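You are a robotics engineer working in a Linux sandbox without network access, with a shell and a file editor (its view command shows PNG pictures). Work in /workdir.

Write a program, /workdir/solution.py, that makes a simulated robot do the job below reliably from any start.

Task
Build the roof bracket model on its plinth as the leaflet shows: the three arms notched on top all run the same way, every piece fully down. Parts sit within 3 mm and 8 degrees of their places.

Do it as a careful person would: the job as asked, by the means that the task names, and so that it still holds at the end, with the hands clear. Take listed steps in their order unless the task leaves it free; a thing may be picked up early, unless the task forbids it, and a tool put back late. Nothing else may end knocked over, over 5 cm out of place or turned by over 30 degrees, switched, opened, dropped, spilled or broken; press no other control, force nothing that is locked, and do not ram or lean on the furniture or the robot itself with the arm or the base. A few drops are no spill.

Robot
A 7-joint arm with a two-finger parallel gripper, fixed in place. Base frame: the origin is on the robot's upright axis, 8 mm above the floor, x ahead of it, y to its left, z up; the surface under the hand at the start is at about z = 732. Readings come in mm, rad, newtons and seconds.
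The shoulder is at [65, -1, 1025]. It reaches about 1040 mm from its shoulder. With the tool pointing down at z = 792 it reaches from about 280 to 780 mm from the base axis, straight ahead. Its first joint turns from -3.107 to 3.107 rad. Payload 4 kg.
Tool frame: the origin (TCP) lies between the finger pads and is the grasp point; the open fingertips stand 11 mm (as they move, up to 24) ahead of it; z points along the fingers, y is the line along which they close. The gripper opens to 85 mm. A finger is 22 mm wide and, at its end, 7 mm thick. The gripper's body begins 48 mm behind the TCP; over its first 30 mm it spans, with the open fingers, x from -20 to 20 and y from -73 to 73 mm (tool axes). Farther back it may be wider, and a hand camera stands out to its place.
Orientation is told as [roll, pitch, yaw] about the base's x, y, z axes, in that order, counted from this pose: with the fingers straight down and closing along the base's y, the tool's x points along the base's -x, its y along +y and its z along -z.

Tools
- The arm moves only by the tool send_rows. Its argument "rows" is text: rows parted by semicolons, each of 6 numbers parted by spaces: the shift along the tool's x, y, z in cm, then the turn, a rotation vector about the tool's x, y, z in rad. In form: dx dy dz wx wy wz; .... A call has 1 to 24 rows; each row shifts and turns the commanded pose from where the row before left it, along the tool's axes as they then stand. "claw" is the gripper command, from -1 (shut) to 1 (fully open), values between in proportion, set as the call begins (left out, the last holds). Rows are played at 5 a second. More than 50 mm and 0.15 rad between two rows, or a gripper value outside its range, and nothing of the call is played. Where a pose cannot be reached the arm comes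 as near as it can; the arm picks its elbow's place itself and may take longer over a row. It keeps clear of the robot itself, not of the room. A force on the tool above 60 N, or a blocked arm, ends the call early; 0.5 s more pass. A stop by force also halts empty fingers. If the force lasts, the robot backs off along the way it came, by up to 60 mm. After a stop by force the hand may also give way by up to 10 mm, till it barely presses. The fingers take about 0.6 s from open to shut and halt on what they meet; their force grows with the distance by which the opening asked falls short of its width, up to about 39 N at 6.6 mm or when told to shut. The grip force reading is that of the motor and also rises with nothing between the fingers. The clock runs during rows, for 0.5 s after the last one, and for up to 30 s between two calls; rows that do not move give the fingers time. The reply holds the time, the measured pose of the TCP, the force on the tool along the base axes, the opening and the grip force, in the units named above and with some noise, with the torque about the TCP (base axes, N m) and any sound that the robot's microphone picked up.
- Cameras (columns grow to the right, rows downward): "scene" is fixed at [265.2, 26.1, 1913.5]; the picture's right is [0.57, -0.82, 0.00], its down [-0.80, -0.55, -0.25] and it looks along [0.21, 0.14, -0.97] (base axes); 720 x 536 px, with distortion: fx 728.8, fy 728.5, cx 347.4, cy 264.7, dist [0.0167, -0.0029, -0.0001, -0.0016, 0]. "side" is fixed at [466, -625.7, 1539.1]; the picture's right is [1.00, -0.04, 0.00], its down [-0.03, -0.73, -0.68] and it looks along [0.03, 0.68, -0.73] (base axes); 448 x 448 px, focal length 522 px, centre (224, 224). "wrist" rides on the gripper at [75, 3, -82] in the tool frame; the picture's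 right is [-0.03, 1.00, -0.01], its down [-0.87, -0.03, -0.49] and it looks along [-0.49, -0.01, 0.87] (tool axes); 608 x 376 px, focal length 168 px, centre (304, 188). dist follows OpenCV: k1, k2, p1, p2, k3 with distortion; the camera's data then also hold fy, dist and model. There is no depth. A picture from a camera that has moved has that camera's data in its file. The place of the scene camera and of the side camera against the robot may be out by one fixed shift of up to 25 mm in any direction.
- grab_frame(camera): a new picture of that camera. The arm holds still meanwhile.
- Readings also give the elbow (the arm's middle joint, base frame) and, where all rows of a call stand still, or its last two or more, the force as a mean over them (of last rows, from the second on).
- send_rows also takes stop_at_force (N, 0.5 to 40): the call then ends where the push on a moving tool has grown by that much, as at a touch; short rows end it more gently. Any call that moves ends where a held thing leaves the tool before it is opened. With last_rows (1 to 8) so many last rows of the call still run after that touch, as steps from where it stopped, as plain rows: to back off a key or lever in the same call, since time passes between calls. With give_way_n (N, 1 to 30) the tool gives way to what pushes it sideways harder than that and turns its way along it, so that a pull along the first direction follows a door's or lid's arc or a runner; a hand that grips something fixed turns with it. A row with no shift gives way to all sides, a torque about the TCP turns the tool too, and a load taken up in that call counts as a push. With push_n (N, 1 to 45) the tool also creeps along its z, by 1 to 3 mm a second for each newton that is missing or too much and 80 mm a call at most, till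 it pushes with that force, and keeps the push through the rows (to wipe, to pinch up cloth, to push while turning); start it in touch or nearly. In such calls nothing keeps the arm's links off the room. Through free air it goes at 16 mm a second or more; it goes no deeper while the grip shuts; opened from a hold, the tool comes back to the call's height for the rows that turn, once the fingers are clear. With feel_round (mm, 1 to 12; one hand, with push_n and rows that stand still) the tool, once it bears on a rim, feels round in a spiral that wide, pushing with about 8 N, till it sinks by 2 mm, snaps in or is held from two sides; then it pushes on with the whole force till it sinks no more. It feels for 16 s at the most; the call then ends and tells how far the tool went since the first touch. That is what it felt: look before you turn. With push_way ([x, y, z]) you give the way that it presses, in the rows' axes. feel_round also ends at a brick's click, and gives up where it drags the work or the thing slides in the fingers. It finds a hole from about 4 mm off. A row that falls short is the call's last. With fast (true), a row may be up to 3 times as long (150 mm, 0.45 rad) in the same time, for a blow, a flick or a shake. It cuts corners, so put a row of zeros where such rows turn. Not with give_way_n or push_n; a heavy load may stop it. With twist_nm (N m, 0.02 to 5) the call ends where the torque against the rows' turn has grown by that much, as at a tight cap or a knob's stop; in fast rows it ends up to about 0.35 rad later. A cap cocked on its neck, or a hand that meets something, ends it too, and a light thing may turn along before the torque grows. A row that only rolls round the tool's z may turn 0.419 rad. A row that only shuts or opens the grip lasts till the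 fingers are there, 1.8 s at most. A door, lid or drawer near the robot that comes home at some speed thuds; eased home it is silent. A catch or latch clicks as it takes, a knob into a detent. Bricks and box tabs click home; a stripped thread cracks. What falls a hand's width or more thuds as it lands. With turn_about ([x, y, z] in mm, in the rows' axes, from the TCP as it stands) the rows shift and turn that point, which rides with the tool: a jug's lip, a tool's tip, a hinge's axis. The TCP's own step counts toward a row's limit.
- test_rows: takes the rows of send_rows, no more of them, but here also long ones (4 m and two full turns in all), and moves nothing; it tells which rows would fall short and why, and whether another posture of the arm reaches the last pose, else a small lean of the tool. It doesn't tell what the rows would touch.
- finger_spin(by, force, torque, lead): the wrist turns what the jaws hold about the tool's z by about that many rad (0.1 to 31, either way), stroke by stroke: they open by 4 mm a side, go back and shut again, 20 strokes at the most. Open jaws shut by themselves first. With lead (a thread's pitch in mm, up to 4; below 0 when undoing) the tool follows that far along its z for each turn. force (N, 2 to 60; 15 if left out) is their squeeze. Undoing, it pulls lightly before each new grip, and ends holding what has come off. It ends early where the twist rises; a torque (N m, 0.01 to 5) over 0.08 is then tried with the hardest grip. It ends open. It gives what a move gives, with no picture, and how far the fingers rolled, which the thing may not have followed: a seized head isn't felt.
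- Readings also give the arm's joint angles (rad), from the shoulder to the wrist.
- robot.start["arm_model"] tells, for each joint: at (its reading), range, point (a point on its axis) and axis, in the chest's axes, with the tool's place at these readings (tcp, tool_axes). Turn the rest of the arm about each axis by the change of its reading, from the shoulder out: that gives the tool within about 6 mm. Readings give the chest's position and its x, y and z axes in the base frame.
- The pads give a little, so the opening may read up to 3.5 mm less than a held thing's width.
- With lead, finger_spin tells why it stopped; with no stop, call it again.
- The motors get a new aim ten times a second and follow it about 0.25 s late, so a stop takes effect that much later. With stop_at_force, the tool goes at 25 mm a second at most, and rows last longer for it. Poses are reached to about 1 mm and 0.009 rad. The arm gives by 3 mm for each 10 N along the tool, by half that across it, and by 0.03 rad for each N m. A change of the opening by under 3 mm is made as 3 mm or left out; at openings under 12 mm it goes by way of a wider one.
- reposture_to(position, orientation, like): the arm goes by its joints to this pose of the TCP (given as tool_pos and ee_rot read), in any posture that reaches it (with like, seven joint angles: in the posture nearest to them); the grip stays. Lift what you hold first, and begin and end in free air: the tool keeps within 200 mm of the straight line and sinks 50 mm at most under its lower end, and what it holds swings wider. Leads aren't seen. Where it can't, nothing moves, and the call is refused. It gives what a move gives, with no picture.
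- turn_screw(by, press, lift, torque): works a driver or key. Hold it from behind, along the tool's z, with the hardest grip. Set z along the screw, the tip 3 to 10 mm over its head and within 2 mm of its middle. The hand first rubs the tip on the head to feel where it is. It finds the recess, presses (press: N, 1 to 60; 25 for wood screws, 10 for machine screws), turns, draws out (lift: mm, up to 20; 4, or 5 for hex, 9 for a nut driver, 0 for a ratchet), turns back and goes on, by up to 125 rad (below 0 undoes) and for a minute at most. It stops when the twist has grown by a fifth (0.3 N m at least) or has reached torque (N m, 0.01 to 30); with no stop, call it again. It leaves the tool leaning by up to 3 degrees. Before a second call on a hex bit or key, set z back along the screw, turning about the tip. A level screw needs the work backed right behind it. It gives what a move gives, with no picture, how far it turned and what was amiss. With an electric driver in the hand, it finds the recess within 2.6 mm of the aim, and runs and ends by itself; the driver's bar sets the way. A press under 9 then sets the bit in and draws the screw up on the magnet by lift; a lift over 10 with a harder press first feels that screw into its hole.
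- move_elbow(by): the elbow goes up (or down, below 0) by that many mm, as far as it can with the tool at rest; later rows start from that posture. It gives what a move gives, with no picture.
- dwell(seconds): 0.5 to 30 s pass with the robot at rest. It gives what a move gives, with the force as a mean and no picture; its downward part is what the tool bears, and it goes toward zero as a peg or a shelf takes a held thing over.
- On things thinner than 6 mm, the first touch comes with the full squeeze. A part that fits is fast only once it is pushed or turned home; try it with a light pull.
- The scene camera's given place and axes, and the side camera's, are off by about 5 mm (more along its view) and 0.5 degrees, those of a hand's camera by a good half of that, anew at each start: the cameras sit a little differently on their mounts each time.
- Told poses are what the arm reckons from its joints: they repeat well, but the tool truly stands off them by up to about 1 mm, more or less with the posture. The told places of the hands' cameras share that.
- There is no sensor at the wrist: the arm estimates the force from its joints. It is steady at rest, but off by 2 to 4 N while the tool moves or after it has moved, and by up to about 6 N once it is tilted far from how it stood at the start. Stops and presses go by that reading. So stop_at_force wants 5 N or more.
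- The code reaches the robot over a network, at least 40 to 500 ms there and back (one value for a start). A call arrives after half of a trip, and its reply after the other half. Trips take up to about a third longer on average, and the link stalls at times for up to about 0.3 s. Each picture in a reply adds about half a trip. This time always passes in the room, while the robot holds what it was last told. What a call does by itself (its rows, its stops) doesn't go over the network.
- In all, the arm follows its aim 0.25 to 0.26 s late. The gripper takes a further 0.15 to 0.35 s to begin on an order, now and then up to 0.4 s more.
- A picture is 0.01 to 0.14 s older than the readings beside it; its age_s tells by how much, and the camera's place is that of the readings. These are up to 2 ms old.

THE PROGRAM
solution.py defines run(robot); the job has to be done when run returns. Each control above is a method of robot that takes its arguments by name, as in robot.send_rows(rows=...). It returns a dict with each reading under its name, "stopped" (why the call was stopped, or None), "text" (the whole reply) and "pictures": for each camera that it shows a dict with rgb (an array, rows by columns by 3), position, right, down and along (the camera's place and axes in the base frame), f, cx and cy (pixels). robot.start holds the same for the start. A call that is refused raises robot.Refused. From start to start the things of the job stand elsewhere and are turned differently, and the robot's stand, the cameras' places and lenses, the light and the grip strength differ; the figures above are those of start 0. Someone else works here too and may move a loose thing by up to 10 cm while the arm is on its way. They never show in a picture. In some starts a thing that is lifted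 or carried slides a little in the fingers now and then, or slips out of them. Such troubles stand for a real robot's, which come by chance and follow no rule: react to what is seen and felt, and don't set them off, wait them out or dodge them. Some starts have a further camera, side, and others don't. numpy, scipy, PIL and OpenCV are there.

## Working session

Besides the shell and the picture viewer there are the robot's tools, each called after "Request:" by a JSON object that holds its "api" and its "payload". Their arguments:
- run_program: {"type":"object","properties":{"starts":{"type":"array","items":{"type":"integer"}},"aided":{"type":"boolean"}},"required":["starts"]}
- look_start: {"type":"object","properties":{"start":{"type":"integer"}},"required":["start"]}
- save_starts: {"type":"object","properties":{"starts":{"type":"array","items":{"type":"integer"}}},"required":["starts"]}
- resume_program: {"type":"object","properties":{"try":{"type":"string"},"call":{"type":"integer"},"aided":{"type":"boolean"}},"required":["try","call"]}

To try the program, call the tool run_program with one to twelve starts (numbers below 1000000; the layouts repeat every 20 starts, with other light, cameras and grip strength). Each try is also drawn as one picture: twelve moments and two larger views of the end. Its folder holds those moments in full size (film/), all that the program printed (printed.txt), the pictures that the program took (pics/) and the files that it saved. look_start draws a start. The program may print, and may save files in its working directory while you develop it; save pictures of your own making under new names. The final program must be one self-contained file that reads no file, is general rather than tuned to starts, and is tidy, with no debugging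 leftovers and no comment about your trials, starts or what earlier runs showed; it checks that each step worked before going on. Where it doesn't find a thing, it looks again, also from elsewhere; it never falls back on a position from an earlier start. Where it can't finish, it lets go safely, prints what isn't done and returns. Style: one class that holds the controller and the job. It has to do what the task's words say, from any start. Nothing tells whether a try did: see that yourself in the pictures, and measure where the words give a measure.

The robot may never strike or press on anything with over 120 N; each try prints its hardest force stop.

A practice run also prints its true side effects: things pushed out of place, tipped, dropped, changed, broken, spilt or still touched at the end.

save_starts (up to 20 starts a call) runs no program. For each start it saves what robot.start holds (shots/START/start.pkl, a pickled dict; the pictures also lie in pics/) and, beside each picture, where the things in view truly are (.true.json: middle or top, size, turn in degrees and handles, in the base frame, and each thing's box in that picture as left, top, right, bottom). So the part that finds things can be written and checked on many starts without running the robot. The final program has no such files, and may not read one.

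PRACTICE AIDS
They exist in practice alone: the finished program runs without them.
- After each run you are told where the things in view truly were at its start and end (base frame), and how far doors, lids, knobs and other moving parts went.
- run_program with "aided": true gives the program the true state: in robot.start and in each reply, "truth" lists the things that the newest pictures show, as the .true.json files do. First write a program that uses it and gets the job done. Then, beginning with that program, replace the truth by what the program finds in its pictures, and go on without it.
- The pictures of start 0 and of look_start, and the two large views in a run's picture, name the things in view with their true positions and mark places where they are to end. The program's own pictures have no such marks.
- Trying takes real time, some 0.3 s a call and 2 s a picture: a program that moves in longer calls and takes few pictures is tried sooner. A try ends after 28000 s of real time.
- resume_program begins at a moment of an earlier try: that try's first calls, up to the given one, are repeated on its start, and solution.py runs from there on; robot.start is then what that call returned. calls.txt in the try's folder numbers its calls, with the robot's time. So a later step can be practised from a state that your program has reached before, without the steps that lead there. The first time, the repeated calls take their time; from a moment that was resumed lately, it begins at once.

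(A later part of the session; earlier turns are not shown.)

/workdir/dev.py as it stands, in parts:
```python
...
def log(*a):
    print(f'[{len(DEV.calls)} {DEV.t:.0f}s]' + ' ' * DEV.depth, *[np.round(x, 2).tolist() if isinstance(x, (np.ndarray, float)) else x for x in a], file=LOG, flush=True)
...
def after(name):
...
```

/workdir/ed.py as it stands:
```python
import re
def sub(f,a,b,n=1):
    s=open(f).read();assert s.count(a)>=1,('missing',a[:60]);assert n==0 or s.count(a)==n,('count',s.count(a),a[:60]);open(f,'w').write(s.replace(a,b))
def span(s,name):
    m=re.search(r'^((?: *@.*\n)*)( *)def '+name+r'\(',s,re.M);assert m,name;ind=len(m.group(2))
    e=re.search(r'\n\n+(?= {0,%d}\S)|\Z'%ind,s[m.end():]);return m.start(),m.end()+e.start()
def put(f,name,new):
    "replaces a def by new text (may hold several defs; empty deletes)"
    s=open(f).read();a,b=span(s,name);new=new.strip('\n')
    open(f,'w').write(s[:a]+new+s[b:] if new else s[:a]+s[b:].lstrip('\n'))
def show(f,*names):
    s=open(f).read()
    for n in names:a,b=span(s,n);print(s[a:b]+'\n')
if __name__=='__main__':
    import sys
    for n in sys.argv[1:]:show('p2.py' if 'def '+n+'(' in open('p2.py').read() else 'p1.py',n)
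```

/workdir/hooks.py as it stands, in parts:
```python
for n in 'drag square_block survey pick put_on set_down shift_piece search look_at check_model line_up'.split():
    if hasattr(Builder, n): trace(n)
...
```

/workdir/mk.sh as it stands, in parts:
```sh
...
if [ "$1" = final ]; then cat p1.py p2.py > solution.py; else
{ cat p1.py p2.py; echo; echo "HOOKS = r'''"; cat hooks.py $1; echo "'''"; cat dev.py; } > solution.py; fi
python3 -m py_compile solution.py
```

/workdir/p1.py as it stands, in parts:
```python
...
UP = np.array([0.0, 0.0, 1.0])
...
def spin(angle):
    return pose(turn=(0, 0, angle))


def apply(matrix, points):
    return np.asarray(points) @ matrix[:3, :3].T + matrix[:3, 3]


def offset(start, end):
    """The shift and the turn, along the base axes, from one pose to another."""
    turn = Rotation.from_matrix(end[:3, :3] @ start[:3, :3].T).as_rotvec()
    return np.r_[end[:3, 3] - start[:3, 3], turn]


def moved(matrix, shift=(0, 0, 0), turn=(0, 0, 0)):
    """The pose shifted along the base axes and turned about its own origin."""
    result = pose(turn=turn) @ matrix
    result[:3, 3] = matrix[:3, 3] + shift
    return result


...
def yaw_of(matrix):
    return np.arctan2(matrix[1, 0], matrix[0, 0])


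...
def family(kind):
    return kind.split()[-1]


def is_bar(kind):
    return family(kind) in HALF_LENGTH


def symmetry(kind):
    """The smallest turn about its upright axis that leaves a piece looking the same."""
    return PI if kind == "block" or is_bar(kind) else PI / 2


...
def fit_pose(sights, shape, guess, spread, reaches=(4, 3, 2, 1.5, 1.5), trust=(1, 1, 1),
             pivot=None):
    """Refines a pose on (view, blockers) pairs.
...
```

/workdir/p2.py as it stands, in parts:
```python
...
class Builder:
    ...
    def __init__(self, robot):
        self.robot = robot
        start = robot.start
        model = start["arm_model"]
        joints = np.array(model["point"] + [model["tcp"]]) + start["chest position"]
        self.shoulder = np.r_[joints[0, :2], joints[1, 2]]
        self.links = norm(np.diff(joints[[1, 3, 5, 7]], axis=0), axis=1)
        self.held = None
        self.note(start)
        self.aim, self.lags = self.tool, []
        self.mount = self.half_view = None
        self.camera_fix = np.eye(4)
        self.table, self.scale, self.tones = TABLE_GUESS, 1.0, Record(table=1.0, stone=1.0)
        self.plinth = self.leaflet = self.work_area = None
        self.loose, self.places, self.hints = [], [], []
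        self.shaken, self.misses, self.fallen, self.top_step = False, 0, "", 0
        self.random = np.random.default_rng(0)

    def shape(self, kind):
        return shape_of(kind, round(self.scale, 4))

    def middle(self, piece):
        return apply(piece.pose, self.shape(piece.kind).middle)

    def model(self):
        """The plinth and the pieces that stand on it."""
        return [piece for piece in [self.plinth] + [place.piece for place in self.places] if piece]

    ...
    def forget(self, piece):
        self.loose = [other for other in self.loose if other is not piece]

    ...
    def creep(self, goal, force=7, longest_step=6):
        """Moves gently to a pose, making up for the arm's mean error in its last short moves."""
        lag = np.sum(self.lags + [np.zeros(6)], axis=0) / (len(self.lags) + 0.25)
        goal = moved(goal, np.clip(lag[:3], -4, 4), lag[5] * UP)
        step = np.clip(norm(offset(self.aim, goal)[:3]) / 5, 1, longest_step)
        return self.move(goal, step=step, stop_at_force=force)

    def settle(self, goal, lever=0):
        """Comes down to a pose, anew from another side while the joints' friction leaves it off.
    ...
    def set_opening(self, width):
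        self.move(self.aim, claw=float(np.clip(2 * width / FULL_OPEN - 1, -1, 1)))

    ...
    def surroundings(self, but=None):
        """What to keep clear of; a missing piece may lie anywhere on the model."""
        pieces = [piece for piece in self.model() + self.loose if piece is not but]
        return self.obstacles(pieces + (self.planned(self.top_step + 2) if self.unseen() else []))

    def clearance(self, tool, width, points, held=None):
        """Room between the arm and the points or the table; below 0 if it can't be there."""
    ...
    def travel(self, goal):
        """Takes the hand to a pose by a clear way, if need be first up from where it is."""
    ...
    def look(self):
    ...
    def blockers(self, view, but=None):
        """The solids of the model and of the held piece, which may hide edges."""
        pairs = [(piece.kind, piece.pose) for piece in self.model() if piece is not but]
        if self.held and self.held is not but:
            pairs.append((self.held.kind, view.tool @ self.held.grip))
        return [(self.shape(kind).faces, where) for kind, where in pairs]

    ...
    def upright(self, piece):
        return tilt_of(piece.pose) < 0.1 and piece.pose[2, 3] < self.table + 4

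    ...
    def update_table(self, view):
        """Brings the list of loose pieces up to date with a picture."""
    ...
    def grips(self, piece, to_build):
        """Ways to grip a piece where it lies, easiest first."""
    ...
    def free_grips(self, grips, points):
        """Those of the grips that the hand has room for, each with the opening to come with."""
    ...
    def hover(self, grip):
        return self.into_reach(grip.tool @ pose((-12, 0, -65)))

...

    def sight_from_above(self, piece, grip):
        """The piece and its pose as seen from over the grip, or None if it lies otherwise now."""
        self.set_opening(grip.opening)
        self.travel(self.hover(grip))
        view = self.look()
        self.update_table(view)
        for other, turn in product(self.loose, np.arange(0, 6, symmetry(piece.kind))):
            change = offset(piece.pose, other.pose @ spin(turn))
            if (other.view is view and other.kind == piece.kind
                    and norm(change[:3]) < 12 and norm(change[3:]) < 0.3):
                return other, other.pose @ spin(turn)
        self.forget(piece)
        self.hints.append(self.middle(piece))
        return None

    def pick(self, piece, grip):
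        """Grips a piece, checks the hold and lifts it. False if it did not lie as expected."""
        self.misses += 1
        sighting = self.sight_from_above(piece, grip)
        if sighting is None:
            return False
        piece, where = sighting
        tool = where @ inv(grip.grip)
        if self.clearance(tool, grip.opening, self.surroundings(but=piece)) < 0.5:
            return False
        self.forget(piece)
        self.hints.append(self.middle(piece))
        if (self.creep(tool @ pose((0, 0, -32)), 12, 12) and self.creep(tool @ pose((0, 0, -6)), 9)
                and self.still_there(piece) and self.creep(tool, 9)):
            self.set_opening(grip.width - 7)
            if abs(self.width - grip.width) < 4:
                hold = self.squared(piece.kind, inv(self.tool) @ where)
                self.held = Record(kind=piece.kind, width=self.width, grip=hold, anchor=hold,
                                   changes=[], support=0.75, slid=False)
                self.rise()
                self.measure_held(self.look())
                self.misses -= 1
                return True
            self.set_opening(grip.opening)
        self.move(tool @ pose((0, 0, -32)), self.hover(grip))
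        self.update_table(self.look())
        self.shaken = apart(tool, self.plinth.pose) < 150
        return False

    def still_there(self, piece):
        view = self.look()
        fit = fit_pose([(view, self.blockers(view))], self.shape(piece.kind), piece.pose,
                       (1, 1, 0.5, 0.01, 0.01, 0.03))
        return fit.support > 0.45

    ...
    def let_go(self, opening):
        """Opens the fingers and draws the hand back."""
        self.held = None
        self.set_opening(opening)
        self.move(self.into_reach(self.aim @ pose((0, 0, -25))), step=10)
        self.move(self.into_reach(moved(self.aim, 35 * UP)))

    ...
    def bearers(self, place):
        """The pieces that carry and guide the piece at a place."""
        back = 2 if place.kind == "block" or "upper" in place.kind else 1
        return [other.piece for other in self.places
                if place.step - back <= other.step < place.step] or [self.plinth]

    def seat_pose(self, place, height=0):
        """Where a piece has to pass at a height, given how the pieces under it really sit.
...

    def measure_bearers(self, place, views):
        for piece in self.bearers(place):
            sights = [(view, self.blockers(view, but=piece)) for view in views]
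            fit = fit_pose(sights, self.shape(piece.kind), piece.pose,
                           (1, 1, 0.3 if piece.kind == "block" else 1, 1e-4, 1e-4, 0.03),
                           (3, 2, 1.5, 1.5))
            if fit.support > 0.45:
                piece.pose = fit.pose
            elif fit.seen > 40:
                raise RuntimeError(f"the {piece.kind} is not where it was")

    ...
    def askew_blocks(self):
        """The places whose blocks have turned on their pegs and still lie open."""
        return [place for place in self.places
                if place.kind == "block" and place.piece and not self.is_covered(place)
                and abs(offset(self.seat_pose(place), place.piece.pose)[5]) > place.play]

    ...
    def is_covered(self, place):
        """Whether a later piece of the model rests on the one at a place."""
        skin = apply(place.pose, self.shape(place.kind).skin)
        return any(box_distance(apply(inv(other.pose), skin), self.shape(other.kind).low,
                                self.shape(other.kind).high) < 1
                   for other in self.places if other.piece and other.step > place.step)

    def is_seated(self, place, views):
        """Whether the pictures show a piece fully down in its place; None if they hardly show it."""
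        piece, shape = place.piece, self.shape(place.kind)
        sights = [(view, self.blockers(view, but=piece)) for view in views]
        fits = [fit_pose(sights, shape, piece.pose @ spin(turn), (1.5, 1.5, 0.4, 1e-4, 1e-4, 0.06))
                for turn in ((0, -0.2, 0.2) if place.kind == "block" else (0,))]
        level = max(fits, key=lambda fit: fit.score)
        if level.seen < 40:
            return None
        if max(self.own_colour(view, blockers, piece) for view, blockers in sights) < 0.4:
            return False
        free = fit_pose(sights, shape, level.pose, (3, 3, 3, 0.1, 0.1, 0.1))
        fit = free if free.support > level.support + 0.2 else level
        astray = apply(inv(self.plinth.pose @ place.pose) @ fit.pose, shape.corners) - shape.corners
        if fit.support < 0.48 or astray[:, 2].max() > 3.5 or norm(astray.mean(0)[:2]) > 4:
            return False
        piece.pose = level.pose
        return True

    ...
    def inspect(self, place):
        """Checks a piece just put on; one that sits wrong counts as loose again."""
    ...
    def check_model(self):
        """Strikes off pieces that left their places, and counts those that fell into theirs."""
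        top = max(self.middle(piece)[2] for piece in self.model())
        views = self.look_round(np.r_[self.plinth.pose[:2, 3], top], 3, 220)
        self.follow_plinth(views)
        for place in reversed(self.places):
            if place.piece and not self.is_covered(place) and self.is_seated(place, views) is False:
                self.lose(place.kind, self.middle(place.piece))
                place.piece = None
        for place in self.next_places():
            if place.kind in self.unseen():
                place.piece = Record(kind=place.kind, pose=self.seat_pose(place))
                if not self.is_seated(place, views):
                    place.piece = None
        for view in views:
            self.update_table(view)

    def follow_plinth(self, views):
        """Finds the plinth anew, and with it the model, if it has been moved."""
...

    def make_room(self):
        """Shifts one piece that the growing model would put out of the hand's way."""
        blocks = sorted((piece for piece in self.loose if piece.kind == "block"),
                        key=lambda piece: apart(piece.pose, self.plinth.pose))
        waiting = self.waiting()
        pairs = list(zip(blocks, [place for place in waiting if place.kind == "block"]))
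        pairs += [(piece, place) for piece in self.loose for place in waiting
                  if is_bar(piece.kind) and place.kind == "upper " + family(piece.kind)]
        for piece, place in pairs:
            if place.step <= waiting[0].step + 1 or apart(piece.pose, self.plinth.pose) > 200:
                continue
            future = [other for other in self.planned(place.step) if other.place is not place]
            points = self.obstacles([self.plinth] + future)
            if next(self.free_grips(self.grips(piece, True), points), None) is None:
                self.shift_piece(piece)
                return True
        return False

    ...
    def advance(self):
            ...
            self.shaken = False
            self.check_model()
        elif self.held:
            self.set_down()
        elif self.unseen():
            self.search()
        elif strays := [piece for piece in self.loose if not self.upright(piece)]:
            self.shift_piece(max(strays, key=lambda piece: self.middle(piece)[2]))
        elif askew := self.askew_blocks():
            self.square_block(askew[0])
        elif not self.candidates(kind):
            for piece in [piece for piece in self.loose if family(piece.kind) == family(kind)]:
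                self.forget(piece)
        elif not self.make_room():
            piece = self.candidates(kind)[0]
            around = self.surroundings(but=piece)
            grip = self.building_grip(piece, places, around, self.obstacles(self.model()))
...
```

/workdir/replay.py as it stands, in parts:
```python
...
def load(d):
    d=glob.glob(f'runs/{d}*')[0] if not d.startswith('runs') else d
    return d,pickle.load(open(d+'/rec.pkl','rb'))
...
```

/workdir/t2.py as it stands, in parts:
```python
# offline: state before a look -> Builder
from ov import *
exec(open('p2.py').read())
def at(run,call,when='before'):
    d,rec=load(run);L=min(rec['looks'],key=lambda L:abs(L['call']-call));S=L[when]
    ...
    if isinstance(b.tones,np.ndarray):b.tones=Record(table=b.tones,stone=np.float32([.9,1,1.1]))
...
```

Request:
{"api": "run_program", "payload": {"starts": [20,21,22,33], "aided": true}}

```text
start 20: the program ran to its end; ended at 1675 s after 1034 calls; force stops 0; side effects: gong post on the floor; picture: runs/024_start20/film.png
truly, at the start (base frame, mm): stone plinth middle [481.0, 167.0, 752.0], turned -66.0 degrees; model column middle [288.0, 152.0, 763.0], turned -90.0 degrees; large cap block middle [696.0, -135.0, 748.0], turned -39.0 degrees; lower short arm middle [378.0, 287.0, 749.0], turned -83.0 degrees; upper short arm middle [523.0, -52.0, 749.0], turned 49.0 degrees; small bearing block middle [185.0, 462.0, 743.0], turned 165.0 degrees; small bearing block middle [285.0, 470.0, 743.0], turned -44.0 degrees; small bearing block middle [415.0, 394.0, 743.0], turned 163.0 degrees; small bearing block middle [482.0, 454.0, 743.0], turned -100.0 degrees; lower long arm middle [253.0, 339.0, 749.0], turned -127.0 degrees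; upper long arm middle [774.0, 67.0, 749.0], turned -140.0 degrees; small bearing block middle [881.0, 134.0, 743.0], turned 130.0 degrees; small bearing block middle [547.0, 65.0, 743.0], turned -18.0 degrees; small bearing block middle [674.0, 59.0, 743.0], turned -89.0 degrees; small bearing block middle [763.0, -68.0, 743.0], turned -86.0 degrees; lower roof beam middle [507.0, 673.0, 746.0], turned 113.0 degrees
truly, at the end (base frame, mm): stone plinth middle [481.0, 167.0, 752.0], turned -66.0 degrees; model column middle [542.0, 100.0, 13.0], turned 93.0 degrees; large cap block middle [696.0, -135.0, 748.0], turned -39.0 degrees; lower short arm middle [378.0, 287.0, 749.0], turned -83.0 degrees; upper short arm middle [523.0, -52.0, 749.0], turned 49.0 degrees; small bearing block middle [185.0, 462.0, 743.0], turned 165.0 degrees; small bearing block middle [285.0, 470.0, 743.0], turned -44.0 degrees; small bearing block middle [415.0, 394.0, 743.0], turned 163.0 degrees; small bearing block middle [482.0, 454.0, 743.0], turned -100.0 degrees; lower long arm middle [253.0, 339.0, 749.0], turned -127.0 degrees; upper long arm middle [774.0, 67.0, 749.0], turned -140.0 degrees; small bearing block middle [881.0, 134.0, 743.0], turned 130.0 degrees; small bearing block middle [547.0, 65.0, 743.0], turned -18.0 degrees; small bearing block middle [674.0, 59.0, 743.0], turned -89.0 degrees; small bearing block middle [763.0, -68.0, 743.0], turned -86.0 degrees; lower roof beam middle [507.0, 673.0, 746.0], turned 113.0 degrees
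Setback: the column slipped out of the fingers.
Setback: the column slipped out of the fingers.
Setback: a column can't be found.
Setback: a column can't be found.
Setback: a column can't be found.
Setback: a column can't be found.
Setback: a column can't be found.
Setback: a column can't be found.
Setback: a column can't be found.
Setback: a column can't be found.
Setback: a column can't be found.
Setback: a column can't be found.
Setback: a column can't be found.
Setback: a column can't be found.
Setback: a column can't be found.
Not built: column, cap, lower short, upper short, block, block, block, block, lower long, upper long, block, block, block, block, lower beam, upper beam.

start 21: the program ran to its end; ended at 2840 s after 1665 calls; force stops 0; side effects: none; picture: runs/024_start21/film.png
truly, at the start (base frame, mm): stone plinth middle [579.0, -137.0, 768.0], turned 104.0 degrees; model column middle [448.0, -195.0, 780.0], turned 158.0 degrees; large cap block middle [326.0, 244.0, 763.0], turned 68.0 degrees; lower short arm middle [489.0, 249.0, 765.0], turned -49.0 degrees; upper short arm middle [625.0, 83.0, 765.0], turned -125.0 degrees; small bearing block middle [443.0, -65.0, 758.0], turned -140.0 degrees; small bearing block middle [333.0, -280.0, 758.0], turned -118.0 degrees; small bearing block middle [470.0, 136.0, 758.0], turned 39.0 degrees; small bearing block middle [610.0, 208.0, 758.0], turned -12.0 degrees; lower long arm middle [387.0, -558.0, 765.0], turned 112.0 degrees; upper long arm middle [602.0, -258.0, 765.0], turned -180.0 degrees; small bearing block middle [599.0, -344.0, 758.0], turned 52.0 degrees; small bearing block middle [469.0, -347.0, 758.0], turned 155.0 degrees; small bearing block middle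 [573.0, -530.0, 758.0], turned -8.0 degrees; small bearing block middle [637.0, -386.0, 758.0], turned -5.0 degrees; lower roof beam middle [494.0, 400.0, 761.0], turned -165.0 degrees
truly, at the end (base frame, mm): stone plinth middle [579.0, -137.0, 768.0], turned 104.0 degrees; model column middle [578.0, -137.0, 813.0], turned -75.0 degrees; large cap block middle [579.0, -138.0, 852.0], turned -167.0 degrees; lower short arm middle [578.0, -138.0, 874.0], turned 14.0 degrees; upper short arm middle [578.0, -137.0, 874.0], turned -76.0 degrees; small bearing block middle [626.0, -126.0, 896.0], turned -167.0 degrees; small bearing block middle [658.0, -119.0, 938.0], turned 13.0 degrees; small bearing block middle [558.0, -58.0, 938.0], turned 104.0 degrees; small bearing block middle [499.0, -157.0, 938.0], turned 13.0 degrees; lower long arm middle [578.0, -137.0, 916.0], turned -166.0 degrees; upper long arm middle [578.0, -137.0, 916.0], turned -76.0 degrees; small bearing block middle [590.0, -185.0, 896.0], turned -76.0 degrees; small bearing block middle [531.0, -149.0, 896.0], turned -166.0 degrees; small bearing block middle [598.0, -217.0, 938.0], turned -76.0 degrees; small bearing block middle [567.0, -90.0, 896.0], turned -76.0 degrees; lower roof beam middle [578.0, -138.0, 954.0], turned -166.0 degrees
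Setback: the upper long slipped out of the fingers.
Setback: the column slipped out of the fingers.
Setback: the column slipped out of the fingers.
Setback: the cap slipped out of the fingers.
Setback: the cap slipped out of the fingers.
Setback: the lower short slipped out of the fingers.
Setback: the upper short slipped out of the fingers.
Setback: the lower long slipped out of the fingers.
Setback: the block is not where it was.
Setback: a block can't be found.
Setback: a block can't be found.
Setback: a block can't be found.
Setback: the block slipped out of the fingers.
Setback: the lower beam slipped out of the fingers.
The model is built.

start 22: the program ran to its end; ended at 2468 s after 1618 calls; force stops 0; side effects: gong block01 on the floor; picture: runs/024_start22/film.png
truly, at the start (base frame, mm): stone plinth middle [474.0, 36.0, 757.0], turned 118.0 degrees; model column middle [373.0, 340.0, 769.0], turned -98.0 degrees; large cap block middle [706.0, 97.0, 752.0], turned -49.0 degrees; lower short arm middle [620.0, 273.0, 753.0], turned -165.0 degrees; upper short arm middle [530.0, -448.0, 753.0], turned 95.0 degrees; small bearing block middle [286.0, 353.0, 747.0], turned -104.0 degrees; small bearing block middle [328.0, 255.0, 747.0], turned -177.0 degrees; small bearing block middle [514.0, 459.0, 747.0], turned 32.0 degrees; small bearing block middle [637.0, 426.0, 747.0], turned 167.0 degrees; lower long arm middle [453.0, 530.0, 753.0], turned -169.0 degrees; upper long arm middle [491.0, 299.0, 753.0], turned 15.0 degrees; small bearing block middle [706.0, -385.0, 747.0], turned 146.0 degrees; small bearing block middle [485.0, -120.0, 747.0], turned -115.0 degrees; small bearing block middle [701.0, -23.0,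 747.0], turned 150.0 degrees; small bearing block middle [754.0, -432.0, 747.0], turned 153.0 degrees; lower roof beam middle [598.0, -362.0, 750.0], turned -96.0 degrees
truly, at the end (base frame, mm): stone plinth middle [474.0, 36.0, 757.0], turned 118.0 degrees; model column middle [474.0, 35.0, 802.0], turned 28.0 degrees; large cap block middle [473.0, 35.0, 842.0], turned -62.0 degrees; lower short arm middle [473.0, 35.0, 865.0], turned -152.0 degrees; upper short arm middle [474.0, 35.0, 865.0], turned -62.0 degrees; small bearing block middle [286.0, 353.0, 747.0], turned -104.0 degrees; small bearing block middle [-799.0, 51.0, 7.0], turned 48.0 degrees; small bearing block middle [514.0, 459.0, 747.0], turned 32.0 degrees; small bearing block middle [637.0, 426.0, 747.0], turned 167.0 degrees; lower long arm middle [633.0, 172.0, 753.0], turned -156.0 degrees; upper long arm middle [533.0, 321.0, 753.0], turned 68.0 degrees; small bearing block middle [706.0, -385.0, 747.0], turned 146.0 degrees; small bearing block middle [517.0, 58.0, 887.0], turned 28.0 degrees; small bearing block middle [429.0, 12.0, 887.0], turned -153.0 degrees; small bearing block middle [754.0, -432.0, 747.0], turned 153.0 degrees; lower roof beam middle [598.0, -362.0, 750.0], turned -96.0 degrees
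Setback: the column slipped out of the fingers.
Setback: the column slipped out of the fingers.
Setback: the column slipped out of the fingers.
Setback: the lower long slipped out of the fingers.
Setback: the lower long slipped out of the fingers.
Setback: the cap slipped out of the fingers.
Setback: the cap slipped out of the fingers.
Setback: the lower short slipped out of the fingers.
Setback: the upper short slipped out of the fingers.
Setback: the block slipped out of the fingers.
Setback: a block can't be found.
Setback: a block can't be found.
Setback: a block can't be found.
Setback: a block can't be found.
Setback: a block can't be found.
Setback: a block can't be found.
Setback: a block can't be found.
Setback: a block can't be found.
Setback: a block can't be found.
Setback: a block can't be found.
Setback: a block can't be found.
Setback: a block can't be found.
Setback: a block can't be found.
Setback: a block can't be found.
Not built: block, block, lower long, upper long, block, block, block, block, lower beam, upper beam.

start 33: the program ran to its end; ended at 1862 s after 1273 calls; force stops 0; side effects: gong arm01 on the floor; picture: runs/024_start33/film.png
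truly, at the start (base frame, mm): stone plinth middle [593.0, 23.0, 766.0], turned 173.0 degrees; model column middle [679.0, 224.0, 778.0], turned 170.0 degrees; large cap block middle [593.0, 400.0, 761.0], turned 146.0 degrees; lower short arm middle [564.0, -277.0, 763.0], turned 81.0 degrees; upper short arm middle [409.0, 105.0, 763.0], turned 89.0 degrees; small bearing block middle [582.0, 310.0, 756.0], turned 98.0 degrees; small bearing block middle [746.0, 265.0, 756.0], turned -120.0 degrees; small bearing block middle [699.0, 434.0, 756.0], turned -174.0 degrees; small bearing block middle [433.0, -64.0, 756.0], turned -24.0 degrees; lower long arm middle [591.0, -109.0, 763.0], turned 174.0 degrees; upper long arm middle [519.0, 184.0, 763.0], turned -6.0 degrees; small bearing block middle [615.0, -380.0, 756.0], turned 61.0 degrees; small bearing block middle [655.0, -247.0, 756.0], turned 76.0 degrees; small bearing block middle [715.0, -404.0, 756.0], turned -53.0 degrees; small bearing block middle [758.0, -158.0, 756.0], turned 25.0 degrees; lower roof beam middle [388.0, 498.0, 759.0], turned 73.0 degrees
truly, at the end (base frame, mm): stone plinth middle [593.0, 23.0, 766.0], turned 173.0 degrees; model column middle [593.0, 23.0, 811.0], turned -7.0 degrees; large cap block middle [593.0, 23.0, 850.0], turned -97.0 degrees; lower short arm middle [594.0, 23.0, 872.0], turned -97.0 degrees; upper short arm middle [312.0, 232.0, 15.0], turned 133.0 degrees; small bearing block middle [545.0, 247.0, 756.0], turned -17.0 degrees; small bearing block middle [746.0, 265.0, 756.0], turned -120.0 degrees; small bearing block middle [699.0, 434.0, 756.0], turned -174.0 degrees; small bearing block middle [432.0, -68.0, 756.0], turned -15.0 degrees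; lower long arm middle [591.0, -109.0, 763.0], turned 174.0 degrees; upper long arm middle [519.0, 184.0, 763.0], turned -6.0 degrees; small bearing block middle [615.0, -380.0, 756.0], turned 61.0 degrees; small bearing block middle [655.0, -247.0, 756.0], turned 76.0 degrees; small bearing block middle [715.0, -404.0, 756.0], turned -53.0 degrees; small bearing block middle [758.0, -158.0, 756.0], turned 25.0 degrees; lower roof beam middle [388.0, 498.0, 759.0], turned 73.0 degrees
Setback: the column slipped out of the fingers.
Setback: the column slipped out of the fingers.
Setback: the cap slipped out of the fingers.
Setback: the cap slipped out of the fingers.
Setback: the upper short slipped out of the fingers.
Setback: a upper short can't be found.
Setback: a upper short can't be found.
Setback: a upper short can't be found.
Setback: a upper short can't be found.
Setback: a upper short can't be found.
Setback: a upper short can't be found.
Setback: a upper short can't be found.
Setback: a upper short can't be found.
Setback: a upper short can't be found.
Setback: a upper short can't be found.
Setback: a upper short can't be found.
Setback: a upper short can't be found.
Setback: a upper short can't be found.
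Setback: a upper short can't be found.
Not built: upper short, block, block, block, block, lower long, upper long, block, block, block, block, lower beam, upper beam.
```

```bash
cd /workdir && for s in 20 22 33; do echo == $s; grep -v "look_at\|fallen.*None\|search\|check_model\|held \[\|bearers\|line_up\|put_on\|settled" runs/024_start$s/log.txt | tail -8 | cut -c1-170; done; python3 score.py 024 | cut -c1-260
```

```text
== 20
[79 146s]   SLID [1.61 -0.13 -1.16 | 0.09 -2.84 -1.35] T[model colum [-0.3, -1.4, -0.1] y3.8 t90]
[79 146s]  picked w 41.5 exp 41.42 grip [2.86 -0.36 -0.63 | 0.29 -2.51 -1.51] q3 -0.14
[79 146s]  set_down
[81 150s]   DROP column [-185.40 84.71 83.56 | 34.49 -57.21 -106.52]
[82 151s]   SOUND heard: thud
[82 151s]   !! set_down the column slipped out of the fingers
[82 151s]  !! shift_piece the column slipped out of the fingers
[1034 1674s] END cpu 86.33 looks 387
== 22
[643 1051s]  at release [-51.34 -0.71 144.91 | 0.54 0.18 179.62] T[small beari [-1.3, -0.3, 1.0] y0.2 t0]
[647 1054s]  inspected [1.15 -0.04 0.11 | -0.00 -0.00 -1.22] nominal z 139.41 T[small beari [-0.2, -0.4, -0.4] y-0.6 t0]
[647 1054s] pick block(327.5,255.4,736.2 y2.8 t0.0) block(327.5,255.4,766.2 y2.8 t180.0)
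[658 1068s] picked w 33.3 exp 33.05 grip [-0.27 0.11 0.21 | -0.01 0.05 -0.00] q3 0.0
[660 1072s]   DROP block [-19.73 227.14 150.80 | 8.77 26.89 -45.16]
[661 1073s]   SOUND heard: thud
[662 1076s]   SOUND heard: thud
[1618 2468s] END cpu 300.34 looks 579
== 33
[250 424s]  at release [-0.28 -0.97 110.05 | 0.16 -0.19 -179.90] T[lower short [-0.4, -0.5, -0.4] y-0.1 t1]
[254 428s]  inspected [0.16 -0.76 0.11 | 0.00 0.00 0.24] nominal z 109.03 T[lower short [-0.5, 0.0, -0.3] y0.0 t0]
[254 428s] pick upper short(408.5,105.3,744.7 y89.3 t0.0) upper short(408.1,78.8,784.6 y89.3 t180.0)
[267 445s] picked w 20.4 exp 20.38 grip [-0.49 0.19 0.21 | -0.01 -0.08 0.00] q3 -0.42
[269 449s]   DROP upper short [36.78 134.84 168.03 | 6.54 4.59 -20.44]
[270 450s]   SOUND heard: thud
[271 452s]   SOUND heard: thud, thud, thud
[1273 1862s] END cpu 116.68 looks 469
024_start20 t1674 c1034 n0 BAD | SLID1 shift_piece 2 search27 fallen2  ["a column can't be found"]
024_start21 t2840 c1665 n16 OK  xy 2.0(block) z 2.2 yaw 1.1(cap) tilt 0 top 1.1/0.2 | SLID1 square_block4 not picked8 shift_piece 18 search17 fallen58  ['block is not where it was', "a block can't be found"]
024_start22 t2468 c1618 n6 BAD | SLID2 CATCH5 not picked2 shift_piece 13 search36 fallen10 slips3 ["a block can't be found"]
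024_start33 t1862 c1273 n3 BAD | shift_piece 3 search31 fallen6  ["a upper short can't be found"]
```

```bash
cd /workdir && ls runs/024_start22/film | head -30 | tr '\n' ' '; python3 - <<'E'
import cv2,numpy as np,glob
ims=[cv2.resize(cv2.imread(sorted(glob.glob(f'shots/{s}/pics/*scene.png'))[0]),None,fx=.6,fy=.6,interpolation=cv2.INTER_AREA) for s in (0,2,13)]
h=min(i.shape[0] for i in ims);cv2.imwrite('v/a.png',np.hstack([i[:h] for i in ims]))
E
```

```text
00_0s.png 01_50s.png 02_131s.png 03_207s.png 04_339s.png 05_646s.png 06_799s.png 07_1097s.png 08_1354s.png 09_1668s.png 10_2277s.png 11_2468s.png 
```

View /workdir/v/a.png

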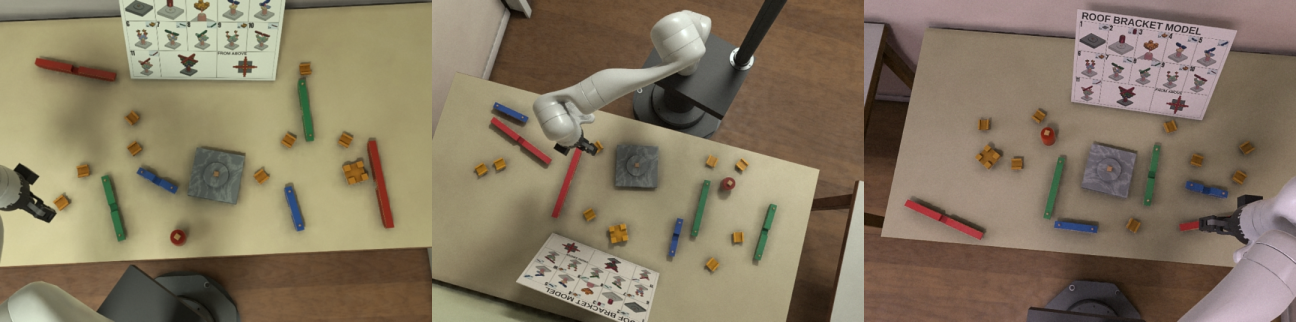

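```bash
cd /workdir && grep -v "look_at\|fallen.*None\|check_model\|held \[\|bearers\|line_up\|put_on\|settled\|SOUND\|at release\|inspected\|home True\|picked w\|shift_piece\|entered\|!! set_down" runs/024_start21/log.txt | sed 's/ [a-z ]*([^)]*)$//' | cut -c1-125 | head -110
```

```text
[0 0s] survey
[22 28s]  cal 1 (576.6,-132.3,727.2 y14.5 t0.0) scale 1.05 fix [0.00 -0.00 -0.01 | 0.05 -0.00 -0.00] T[stone plint [-2.4, 4.7
[22 28s]  cal 8 (576.4,-135.1,743.0 y14.4 t0.0) scale 1.01 fix [-0.24 0.55 0.79 | 0.10 0.17 0.03] T[stone plint [-2.6, 1.9, -
[41 60s]  cal 15 (578.3,-136.9,747.7 y14.0 t0.0) scale 1.01 fix [2.28 3.85 -3.99 | 0.12 -0.03 0.18] T[stone plint [-0.7, 0.1,
[41 60s]   upper beam(442.7,-445.5,747.7 y167.8 t0.0) sup 0.91 rng 377 T?
[41 60s]   lower long(386.4,-557.0,747.7 y111.8 t0.0) sup 0.84 rng 393 T[lower long  [-0.6, 1.0, 0.3] y-0.2 t0]
[41 60s]   block(333.1,-279.1,747.7 y62.2 t0.0) sup 0.69 rng 349 T[small beari [0.1, 0.9, 0.5] y0.2 t0]
[41 60s]   column(448.8,-194.6,748.1 y68.2 t0.0) sup 0.87 rng 205 T[model colum [0.8, 0.4, 0.3] y0.2 t0]
[41 60s]   block(572.4,-528.8,747.7 y170.7 t0.0) sup 0.73 rng 433 T[small beari [-0.6, 1.2, 0.5] y-1.3 t0]
[41 60s]   block(599.0,-341.7,747.6 y52.0 t0.0) sup 0.84 rng 285 T[small beari [0.0, 2.3, 0.5] y-0.0 t0]
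[41 60s]   block(636.3,-385.6,747.7 y-5.2 t0.0) sup 0.79 rng 407 T[small beari [-0.7, 0.4, 0.5] y-0.2 t0]
[41 60s]   block(468.6,-346.5,747.7 y155.5 t0.0) sup 0.95 rng 376 T[small beari [-0.4, 0.5, 0.5] y0.5 t0]
[41 60s]   upper long(601.2,-257.1,747.9 y0.3 t0.0) sup 0.84 rng 178 T[upper long  [-0.8, 0.9, 0.6] y0.3 t0]
[41 60s]   block(443.3,-64.8,747.7 y39.9 t0.0) sup 0.88 rng 261 T[small beari [0.3, 0.2, 0.5] y-0.1 t0]
[41 60s]   upper short(623.9,81.3,747.6 y55.3 t0.0) sup 0.7 rng 262 T[upper short [-1.1, -1.7, 0.3] y0.3 t0]
[41 60s]   block(610.5,208.0,747.7 y168.3 t0.0) sup 0.89 rng 384 T[small beari [0.5, -0.0, 0.5] y0.3 t0]
[41 60s]   block(469.5,136.7,747.7 y38.6 t0.0) sup 0.83 rng 391 T[small beari [-0.5, 0.7, 0.5] y-0.4 t0]
[41 60s]   lower short(488.5,249.4,747.7 y130.8 t0.0) sup 0.78 rng 378 T[lower short [-0.5, 0.4, 0.3] y-0.2 t0]
[41 60s]   cap(325.9,244.6,747.7 y67.6 t0.0) sup 0.83 rng 425 T[large cap b [-0.1, 0.6, 0.7] y-0.4 t0]
[41 60s]   lower beam(493.0,400.1,747.7 y14.6 t0.0) sup 0.88 rng 383 T[lower roof  [-1.0, 0.2, 0.6] y-0.4 t0]
[41 60s]  pick upper long(601.2,-257.1,747.9 y0.3 t0.0)
[52 87s]  set_down
[54 93s]   DROP upper long [-212.31 -39.63 104.34 | 11.86 44.31 64.77]
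[61 103s] search
[69 115s] pick column(451.1,-194.6,748.4 y72.5 t0.0)
[82 138s]   DROP column [-77.39 7.75 66.50 | 16.84 -19.56 67.60]
[89 150s] search
[95 163s]  pick column(456.7,-136.3,769.9 y-122.5 t90.0)
[108 183s]   SLID [1.44 0.22 -2.20 | 0.52 -4.38 -0.99] T[model colum [0.8, 0.1, 0.9] y-0.4 t90]
[108 183s]  set_down
[110 185s]   DROP column [-100.68 54.43 73.29 | 61.33 -100.84 -111.46]
[117 194s]  pick upper long(402.9,-243.1,757.7 y99.6 t90.0)
[128 215s]  set_down
[131 225s]   STOP stopped in row 13: the force on the tool changed by as much as was ask [330.2, -189.6, 778.4] [-0.9, -0.8, 
[138 236s] pick column(466.2,-129.8,747.7 y25.7 t0.0)
[161 267s]  STOP stopped in row 9: the force on the tool changed by as much as was aske [578.0, -136.9, 825.0] [-0.8, -2.4, 1
[165 270s] pick cap(325.9,244.6,747.7 y67.6 t0.0)
[180 295s]   DROP cap [-59.29 39.98 124.68 | 29.27 8.82 9.07]
[187 305s] pick cap(404.0,-166.1,747.8 y70.2 t0.0)
[200 324s]   DROP cap [-123.30 10.29 81.03 | -2.55 -21.41 63.71]
[212 342s] pick cap(466.9,-147.8,747.7 y65.3 t0.0)
[235 375s]  STOP stopped in row 10: the force on the tool changed by as much as was ask [574.2, -138.7, 864.7] [0.1, -1.6, 2.
[239 378s] pick lower short(487.6,248.7,747.8 y130.8 t0.0)
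[252 398s]   DROP lower short [30.37 261.76 98.51 | 25.94 28.79 148.04]
[259 410s] search
[265 421s]  pick lower short(547.0,196.9,757.9 y-21.1 t90.0)
[276 439s]  set_down
[279 449s]   STOP stopped in row 13: the force on the tool changed by as much as was ask [521.9, 255.0, 777.9] [-1.7, -2.9, 2
[286 459s] pick lower short(512.9,227.0,747.8 y44.1 t0.0)
[313 493s] pick upper short(623.9,83.2,748.0 y55.2 t0.0)
[326 514s]   DROP upper short [-14.74 40.22 171.52 | 13.75 -12.00 -90.96]
[333 522s] search
[341 539s]  fallen upper short [538.5, -80.1, 767.68] ('upper short(539.1,-80.7,805.9 y-73.7 t88.3)', np.float64(0.74), 'T[up
[341 539s]  pick upper short(539.1,-80.7,805.9 y-73.7 t88.3)
[344 551s]  not picked
[344 551s] search
[357 580s]  fallen upper short [544.35, -78.04, 767.68] ('upper short(539.1,-80.7,806.1 y-74.1 t88.2)', np.float64(0.71), 'T[
[357 580s]  pick upper short(539.1,-80.7,806.1 y-74.1 t88.2)
[360 592s]  not picked
[360 592s] search
[445 757s]  fallen upper short [537.78, -88.91, 767.68] ('upper short(539.7,-80.1,805.9 y-74.5 t88.9)', np.float64(0.71), 'T[
[445 757s]  pick upper short(539.7,-80.1,805.9 y-74.5 t88.9)
[448 767s]  not picked
[448 767s] search
[457 787s]  fallen upper short [556.48, -74.81, 806.29] ('upper short(539.1,-82.2,805.8 y-72.8 t86.5)', np.float64(0.7), 'T[u
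[457 787s]
[461 798s]   STOP stopped in row 11: the force on the tool changed by as much as was ask [559.0, -86.6, 891.0] [-0.1, -2.4, 1
[472 815s] pick upper short(477.0,-75.7,747.7 y46.4 t0.0)
[500 855s] pick block(452.7,-40.1,747.9 y72.8 t0.0)
[526 890s]  pick block(599.1,-343.0,747.6 y52.1 t0.0)
[537 906s]  set_down
[540 912s]   STOP stopped in row 10: the force on the tool changed by as much as was ask [558.9, -392.4, 777.5] [-2.0, -1.9, 
[545 917s] pick block(469.4,-347.1,747.8 y155.5 t0.0)
[571 948s] pick block(554.9,-389.2,747.7 y44.8 t0.0)
[597 983s] pick block(637.1,-385.8,747.6 y-5.3 t0.0)
[623 1016s] pick lower long(387.1,-555.5,747.6 y111.9 t0.0)
[636 1036s]   DROP lower long [-124.83 -165.46 127.38 | -10.83 -16.06 140.83]
[643 1048s] search
[649 1059s]  pick lower long(503.5,-327.2,757.7 y-55.3 t90.0)
[652 1072s]  not picked
[652 1072s]  pick upper long(504.3,-328.8,757.8 y-55.3 t90.0)
[655 1079s]  not picked
[655 1079s]  pick lower long(504.1,-328.4,757.9 y-55.3 t90.0)
[666 1096s]  set_down
[669 1109s]   STOP stopped in row 14: the force on the tool changed by as much as was ask [324.7, -372.5, 778.5] [-0.8, -1.1,
[676 1120s] pick lower long(322.2,-404.7,747.7 y112.7 t0.0)
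[697 1147s] set_down
[700 1159s]  STOP stopped in row 10: the force on the tool changed by as much as was ask [507.5, 82.5, 788.1] [-1.5, -1.6, 2.
[705 1168s] search
[726 1211s]  fallen block [530.39, -148.75, 894.75] ('block(531.7,-153.0,885.2 y-159.7 t0.9)', np.float64(0.79), 'T[small bea
[850 1454s]  fallen block [653.53, -98.75, 767.68] ('block(628.8,-162.2,798.8 y111.4 t136.8)', np.float64(0.74), 'T?')
[850 1454s]  pick block(531.7,-153.0,885.2 y-159.7 t0.9)
[853 1462s]  not picked
[853 1462s] search
[862 1479s]  fallen block [531.68, -153.18, 896.07] ('block(532.2,-153.6,885.1 y20.1 t1.4)', np.float64(0.8), 'T[small beari 
[1000 1744s]  !! search a block can't be found
[1008 1759s] search
[1132 1990s]  !! search a block can't be found
[1138 2003s]  pick block(532.2,-153.6,885.1 y20.1 t1.4)
[1141 2010s]  not picked
[1141 2010s] search
[1147 2019s]  fallen block [531.92, -153.57, 895.91] ('block(532.1,-153.2,885.9 y-159.7 t1.5)', np.float64(0.82), 'T[small be
[1147 2019s]  pick block(532.1,-153.2,885.9 y-159.7 t1.5)
[1150 2028s]  not picked
[1150 2028s] search
[1309 2322s]  !! search a block can't be found
[1315 2337s] square_block
[1324 2351s] square_block
[1333 2364s] square_block
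[1342 2376s] square_block
```

```bash
cd /workdir && grep "inspected\|bearers\|not where" runs/024_start21/log.txt | awk -F'[][ ]' '$2>230 && $2<1400' | grep -v "^\[\(5[0-9][0-9]\|6[01][0-9]\).*bearers" | cut -c1-200 | sed 's/nominal z [0-9.]*//; s/-\?0.00 -\?0.00 //g'; grep "^\[726\|^\[341" runs/024_start21/log.txt | grep fallen | cut -c60-; python3 ov.py 024_start21 3 1.2 crop=130,30,480,300 341 344 690
```

```text
[231 368s]   bearers [0.06 -0.01 0.07 | 0.32]
[239 378s]  inspected [-1.01 -0.26 0.27 | 0.04]  T[large cap b [-0.3, 0.3, -0.5] y0.2 t0]
[301 479s]   bearers [0.11 -0.10 0.47 | 0.12]
[305 484s]   bearers [0.06 -0.03 0.20 | 0.08]
[313 493s]  inspected [0.40 -0.13 0.25 | -0.30]  T[lower short [0.0, -0.2, -0.7] y-0.2 t0]
[488 841s]   bearers [-0.18 -0.02 -0.26 | 0.18] [-0.53 -0.02 0.02 | 0.00]
[492 846s]   bearers [-0.00 -0.08 -0.02 | 0.01] [-0.03 -0.04 -0.14 | -0.03]
[500 855s]  inspected [0.41 0.49 0.29 | -0.07]  T[lower short [0.0, 1.1, -0.7] y0.0 t0]
[526 890s]  inspected [-1.51 0.11 0.10 | -0.11]  T[small beari [-1.0, 0.4, -1.4] y1.0 t0]
[571 948s]  inspected [1.48 0.75 0.06 | 0.87]  T[small beari [-0.5, -0.0, -1.5] y-0.0 t0]
[597 983s]  inspected [-0.48 -0.84 0.12 | 0.10]  T[small beari [-0.5, 0.2, -1.4] y-0.8 t0]
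[623 1016s]  inspected [1.71 0.91 0.13 | 0.08]  T[small beari [-0.5, 1.2, -1.4] y0.2 t0]
[691 1139s]   !! line_up the block is not where it was
[691 1139s]  !! put_on the block is not where it was
[1324 2351s]  inspected [-0.30 0.04 0.41 | 0.16]  T[small beari [0.2, 0.6, -1.1] y0.3 t0]
[1333 2364s]  inspected [-0.08 0.21 1.19 | -1.06]  T[small beari [0.6, 0.6, -0.4] y-0.9 t0]
[1342 2376s]  inspected [1.38 -0.82 0.20 | -1.21]  T[small beari [-0.8, 0.5, -1.3] y-1.1 t0]
[1359 2401s]  inspected [0.96 -1.79 0.77 | -1.96]  T[small beari [-0.1, 0.6, -0.8] y-1.8 t0]
[1374 2423s]   bearers [-0.48 -1.72 0.25 | -1.91] [-0.36 -0.69 0.08 | -1.00] [0.34 -0.65 0.18 | -0.38] [0.40 -0.48 -0.10 | 1.78]
[1378 2428s]   bearers [-0.14 -0.23 0.51 | -0.26] [-0.10 0.00 0.16 | -0.09] [-0.08 0.02 0.15 | -0.14] [-0.01 -0.09 -0.07 | 0.24]
[1390 2443s]  inspected [-0.25 -0.14 0.89 | -1.74]  T[lower long  [0.4, 0.6, -0.8] y0.4 t0]
er short(539.1,-80.7,805.9 y-73.7 t88.3)', np.float64(0.74), 'T[upper short [-0.3, 0.1, -0.5] y0.3 t87]')
(531.7,-153.0,885.2 y-159.7 t0.9)', np.float64(0.79), 'T[small beari [-0.3, 0.8, 0.1] y0.3 t0]')
```

View /workdir/v/a.png

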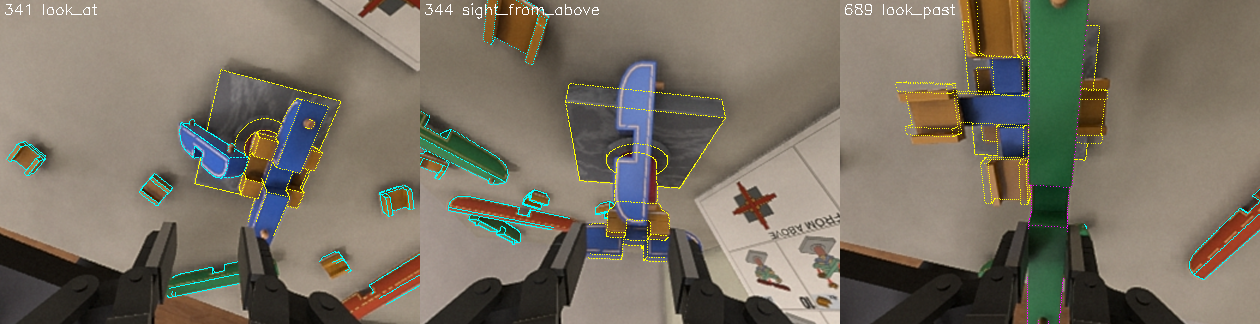

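```bash
cd /workdir && grep -h "inspected" runs/02[23]*/log.txt | grep -v "small b\|large c\|model c" | sed 's/.*| [^ ]* [^ ]* \([^]]*\)\] nominal z \([0-9.]*\).*/\1 \2/' | awk '{k=($2<125)?"short":($2<170)?"long":"beam"; a[k]=a[k]" "sprintf("%.1f",$1)} END{for(k in a)print k,a[k]}'; cat > _e.py <<'E'
from ed import *
put('p2.py','sight_from_above','''    def sight_from_above(self, piece, grip):
        """The piece and its pose as seen from over the grip, or None if it lies otherwise now."""
        self.set_opening(grip.opening)
        self.travel(self.hover(grip))
        view = self.look()
        self.update_table(view)
        stray = not self.upright(piece)
        for other, turn in product(self.loose, np.arange(0, 6, symmetry(piece.kind))):
            change = offset(piece.pose, other.pose @ spin(turn))
            alike = other.kind == piece.kind or stray and family(other.kind) == family(piece.kind)
            if (alike and norm(change[:3]) < 12 and norm(change[3:]) < 0.3
                    and (other.view is view or stray and self.still_there(other, view))):
                return other, other.pose @ spin(turn)
        self.forget(piece)
        self.hints.append(self.middle(piece))
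        return None
''')
put('p2.py','still_there','''    def still_there(self, piece, view):
        fit = fit_pose([(view, self.blockers(view))], self.shape(piece.kind), piece.pose,
                       (1, 1, 0.5, 0.01, 0.01, 0.03))
        return fit.support > 0.45
''')
sub('p2.py','self.still_there(piece) and','self.still_there(piece, self.look()) and')
put('p2.py','measure_bearers','''    def refit(self, piece, views, reaches=(3, 2, 1.5, 1.5)):
        """Fits a piece of the model to pictures, close to where it is thought to be."""
        sights = [(view, self.blockers(view, but=piece)) for view in views]
        spread = 1, 1, 0.3 if piece.kind == "block" else 1, 1e-4, 1e-4, 0.03
        return fit_pose(sights, self.shape(piece.kind), piece.pose, spread, reaches)

    def measure_bearers(self, place, views):
        for piece in self.bearers(place):
            fit = self.refit(piece, views)
            if fit.support > 0.45:
                piece.pose = fit.pose
            elif fit.seen > 40:
                raise RuntimeError(f"the {piece.kind} is not where it was")
''')
put('p2.py','square_block','''    def pinch_into(self, place, goal, spare):
        """Brings a piece of the model into a pose by closing the fingers on it there."""
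        wanted = Record(kind=place.kind, pose=moved(goal, 2 * UP))
        points = self.surroundings(but=place.piece)
        for grip in self.free_grips(self.grips(wanted, True), points):
            if self.clearance(grip.tool, grip.width + spare, points) > 0.5:
                self.set_opening(grip.width + spare)
                self.travel(moved(grip.tool, 30 * UP))
                if self.creep(moved(grip.tool, 6 * UP)) and self.settle(grip.tool):
                    self.set_opening(grip.width - 1)
                self.let_go(grip.width + 9)
                return

    def square_block(self, place):
        """Turns a block along its arm."""
        place.play += 0.008
        seat = self.seat_pose(place)
        self.pinch_into(place, moved(seat, offset(seat, place.piece.pose)[:3] * (0.5, 0.5, 0)), 9)
        self.inspect(place)

    def about_column(self, angle):
        return self.plinth.pose @ spin(angle) @ inv(self.plinth.pose)

    def twist(self):
        """How far the topmost arms stand turned from the leaflet's places."""
        turns = [offset(self.plinth.pose @ place.pose, place.piece.pose)[5]
                 for place in self.places if place.piece and is_bar(place.kind)]
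        return np.mean(turns[-2:]) if len(turns) > 1 else 0.0

    def untwist(self):
        """Turns the model back on its tenons, by its topmost piece."""
        self.twist_play += 0.002
        place = [place for place in self.places if place.piece][-1]
        back = self.about_column(np.clip(-1.2 * self.twist(), -0.06, 0.06))
        self.pinch_into(place, back @ place.piece.pose, 16)
        self.shaken = True
''')
sub('p2.py','''    def make_room(self):''','''    def follow_twist(self, views):
        """Finds how far a knock has turned the pieces over the column on their tenons."""
        crown = self.model()[2:]

        def score(angle):
            back = self.about_column(-angle)
            turned = [Record(**vars(view) | dict(camera=back @ view.camera, tool=back @ view.tool))
                      for view in views]
            return sum(self.refit(piece, turned, [2]).score for piece in crown[-6:])

        change = self.about_column(max(0.02 * np.arange(-8, 9), key=score))
        for piece in crown:
            piece.pose = change @ piece.pose
        for piece in crown[-6:]:
            if (fit := self.refit(piece, views)).support > 0.45:
                piece.pose = fit.pose

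    def make_room(self):''')
sub('p2.py','''        self.follow_plinth(views)
''','''        self.follow_plinth(views)
        self.follow_twist(views)
''')
sub('p2.py',"astray = apply(inv(self.plinth.pose @ place.pose) @ fit.pose, shape.corners) - shape.corners","astray = apply(inv(self.seat_pose(place)) @ fit.pose, shape.corners) - shape.corners")
sub('p2.py','''        elif askew := self.askew_blocks():''','''        elif abs(self.twist()) > self.twist_play:
            self.untwist()
        elif askew := self.askew_blocks():''')
sub('p2.py',"        self.random = np.random.default_rng(0)\n","        self.twist_play = 0.022\n        self.random = np.random.default_rng(0)\n")
sub('hooks.py',"'drag square_block","'untwist drag square_block")
E
python3 _e.py; cat >> hooks.py <<'E'
@after('follow_twist')
def _(b, views):
    t = b.twist()
    yield
    log('twist', np.degrees(t), np.degrees(b.twist()))
E
cat > t22.py <<'E'
from t2 import *
import time
for run in sys.argv[1:]:
    d,rec=load(run);LL=rec['looks'];log=open(d+'/log.txt').read();import re
    for c in [int(x) for x in re.findall(r'\[(\d+) \d+s\] check_model',log)][:14]:
        cs=[L['call'] for L in LL if L['call']>c][:3];b=at(run,cs[0])[0];views=[at(run,k)[1] for k in cs]
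        if len(b.model())<3:continue
        t=time.time();y=yaw_of(b.model()[2].pose);t0=b.twist();b.follow_twist(views)
        print(f"{c}: n{len(b.model())} cap{np.degrees(yaw_of(b.model()[2].pose)-y):.1f} tw {np.degrees(t0):.1f}>{np.degrees(b.twist()):.1f} {time.time()-t:.0f}s",''.join(str(b.is_seated(p,views))[0] for p in b.places if p.piece and not b.is_covered(p)),end=' | ')
    print()
E
python3 t22.py 024_start21 023_start12 023_start16
```

```text
beam  0.2 -0.0 -0.1 0.2 0.2 -0.1 -0.4 -0.1 -0.1 -0.1 -0.1 0.0 -0.4 -0.2 0.4 0.1 -0.2 0.1 -0.0 -0.2
long  -0.1 0.1 -0.0 -0.1 0.3 -0.1 -0.2 -0.1 0.3 0.1 0.1 -0.2 -0.5 -0.6 0.3 -0.1 0.0 -0.2 0.1 0.3
short  -0.4 -0.0 -0.1 -0.2 0.0 0.0 0.0 0.1 0.1 -0.0 0.2 0.0 0.0 -0.0 -0.4 -0.4 0.2 0.1 0.1 -0.4 -0.3 -0.3
253: n3 cap-0.3 tw 0.0>0.0 0s T | 327: n4 cap0.3 tw 0.0>0.0 0s T | 464: n4 cap0.2 tw 0.0>0.0 0s T | 637: n9 cap0.0 tw 0.1>0.0 1s TTTT | 691: n9 cap5.7 tw 0.1>5.7 1s TTTT | 1000: n7 cap5.2 tw 0.1>5.6 1s TT | 1132: n7 cap5.3 tw 0.1>5.6 1s TT | 1309: n8 cap5.2 tw 0.1>5.5 1s TTT | 1459: n12 cap0.0 tw -1.5>-1.4 2s TT | 
451: n14 cap0.0 tw -0.1>0.0 2s TTT | 469: n14 cap0.0 tw -0.1>-0.0 2s TTT | 487: n14 cap0.0 tw -0.1>-0.0 2s TTT | 570: n16 cap0.0 tw -0.0>-0.3 2s TTT | 
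363: n10 cap-0.0 tw -0.5>-0.5 1s TTT | 530: n15 cap-0.0 tw -0.5>-0.6 2s TTTT | 554: n15 cap-0.0 tw -0.5>-0.5 2s TTTT | 586: n15 cap-0.0 tw -0.5>-0.6 2s TTTT | 731: n16 cap-0.0 tw -0.3>0.1 2s TTT | 
```

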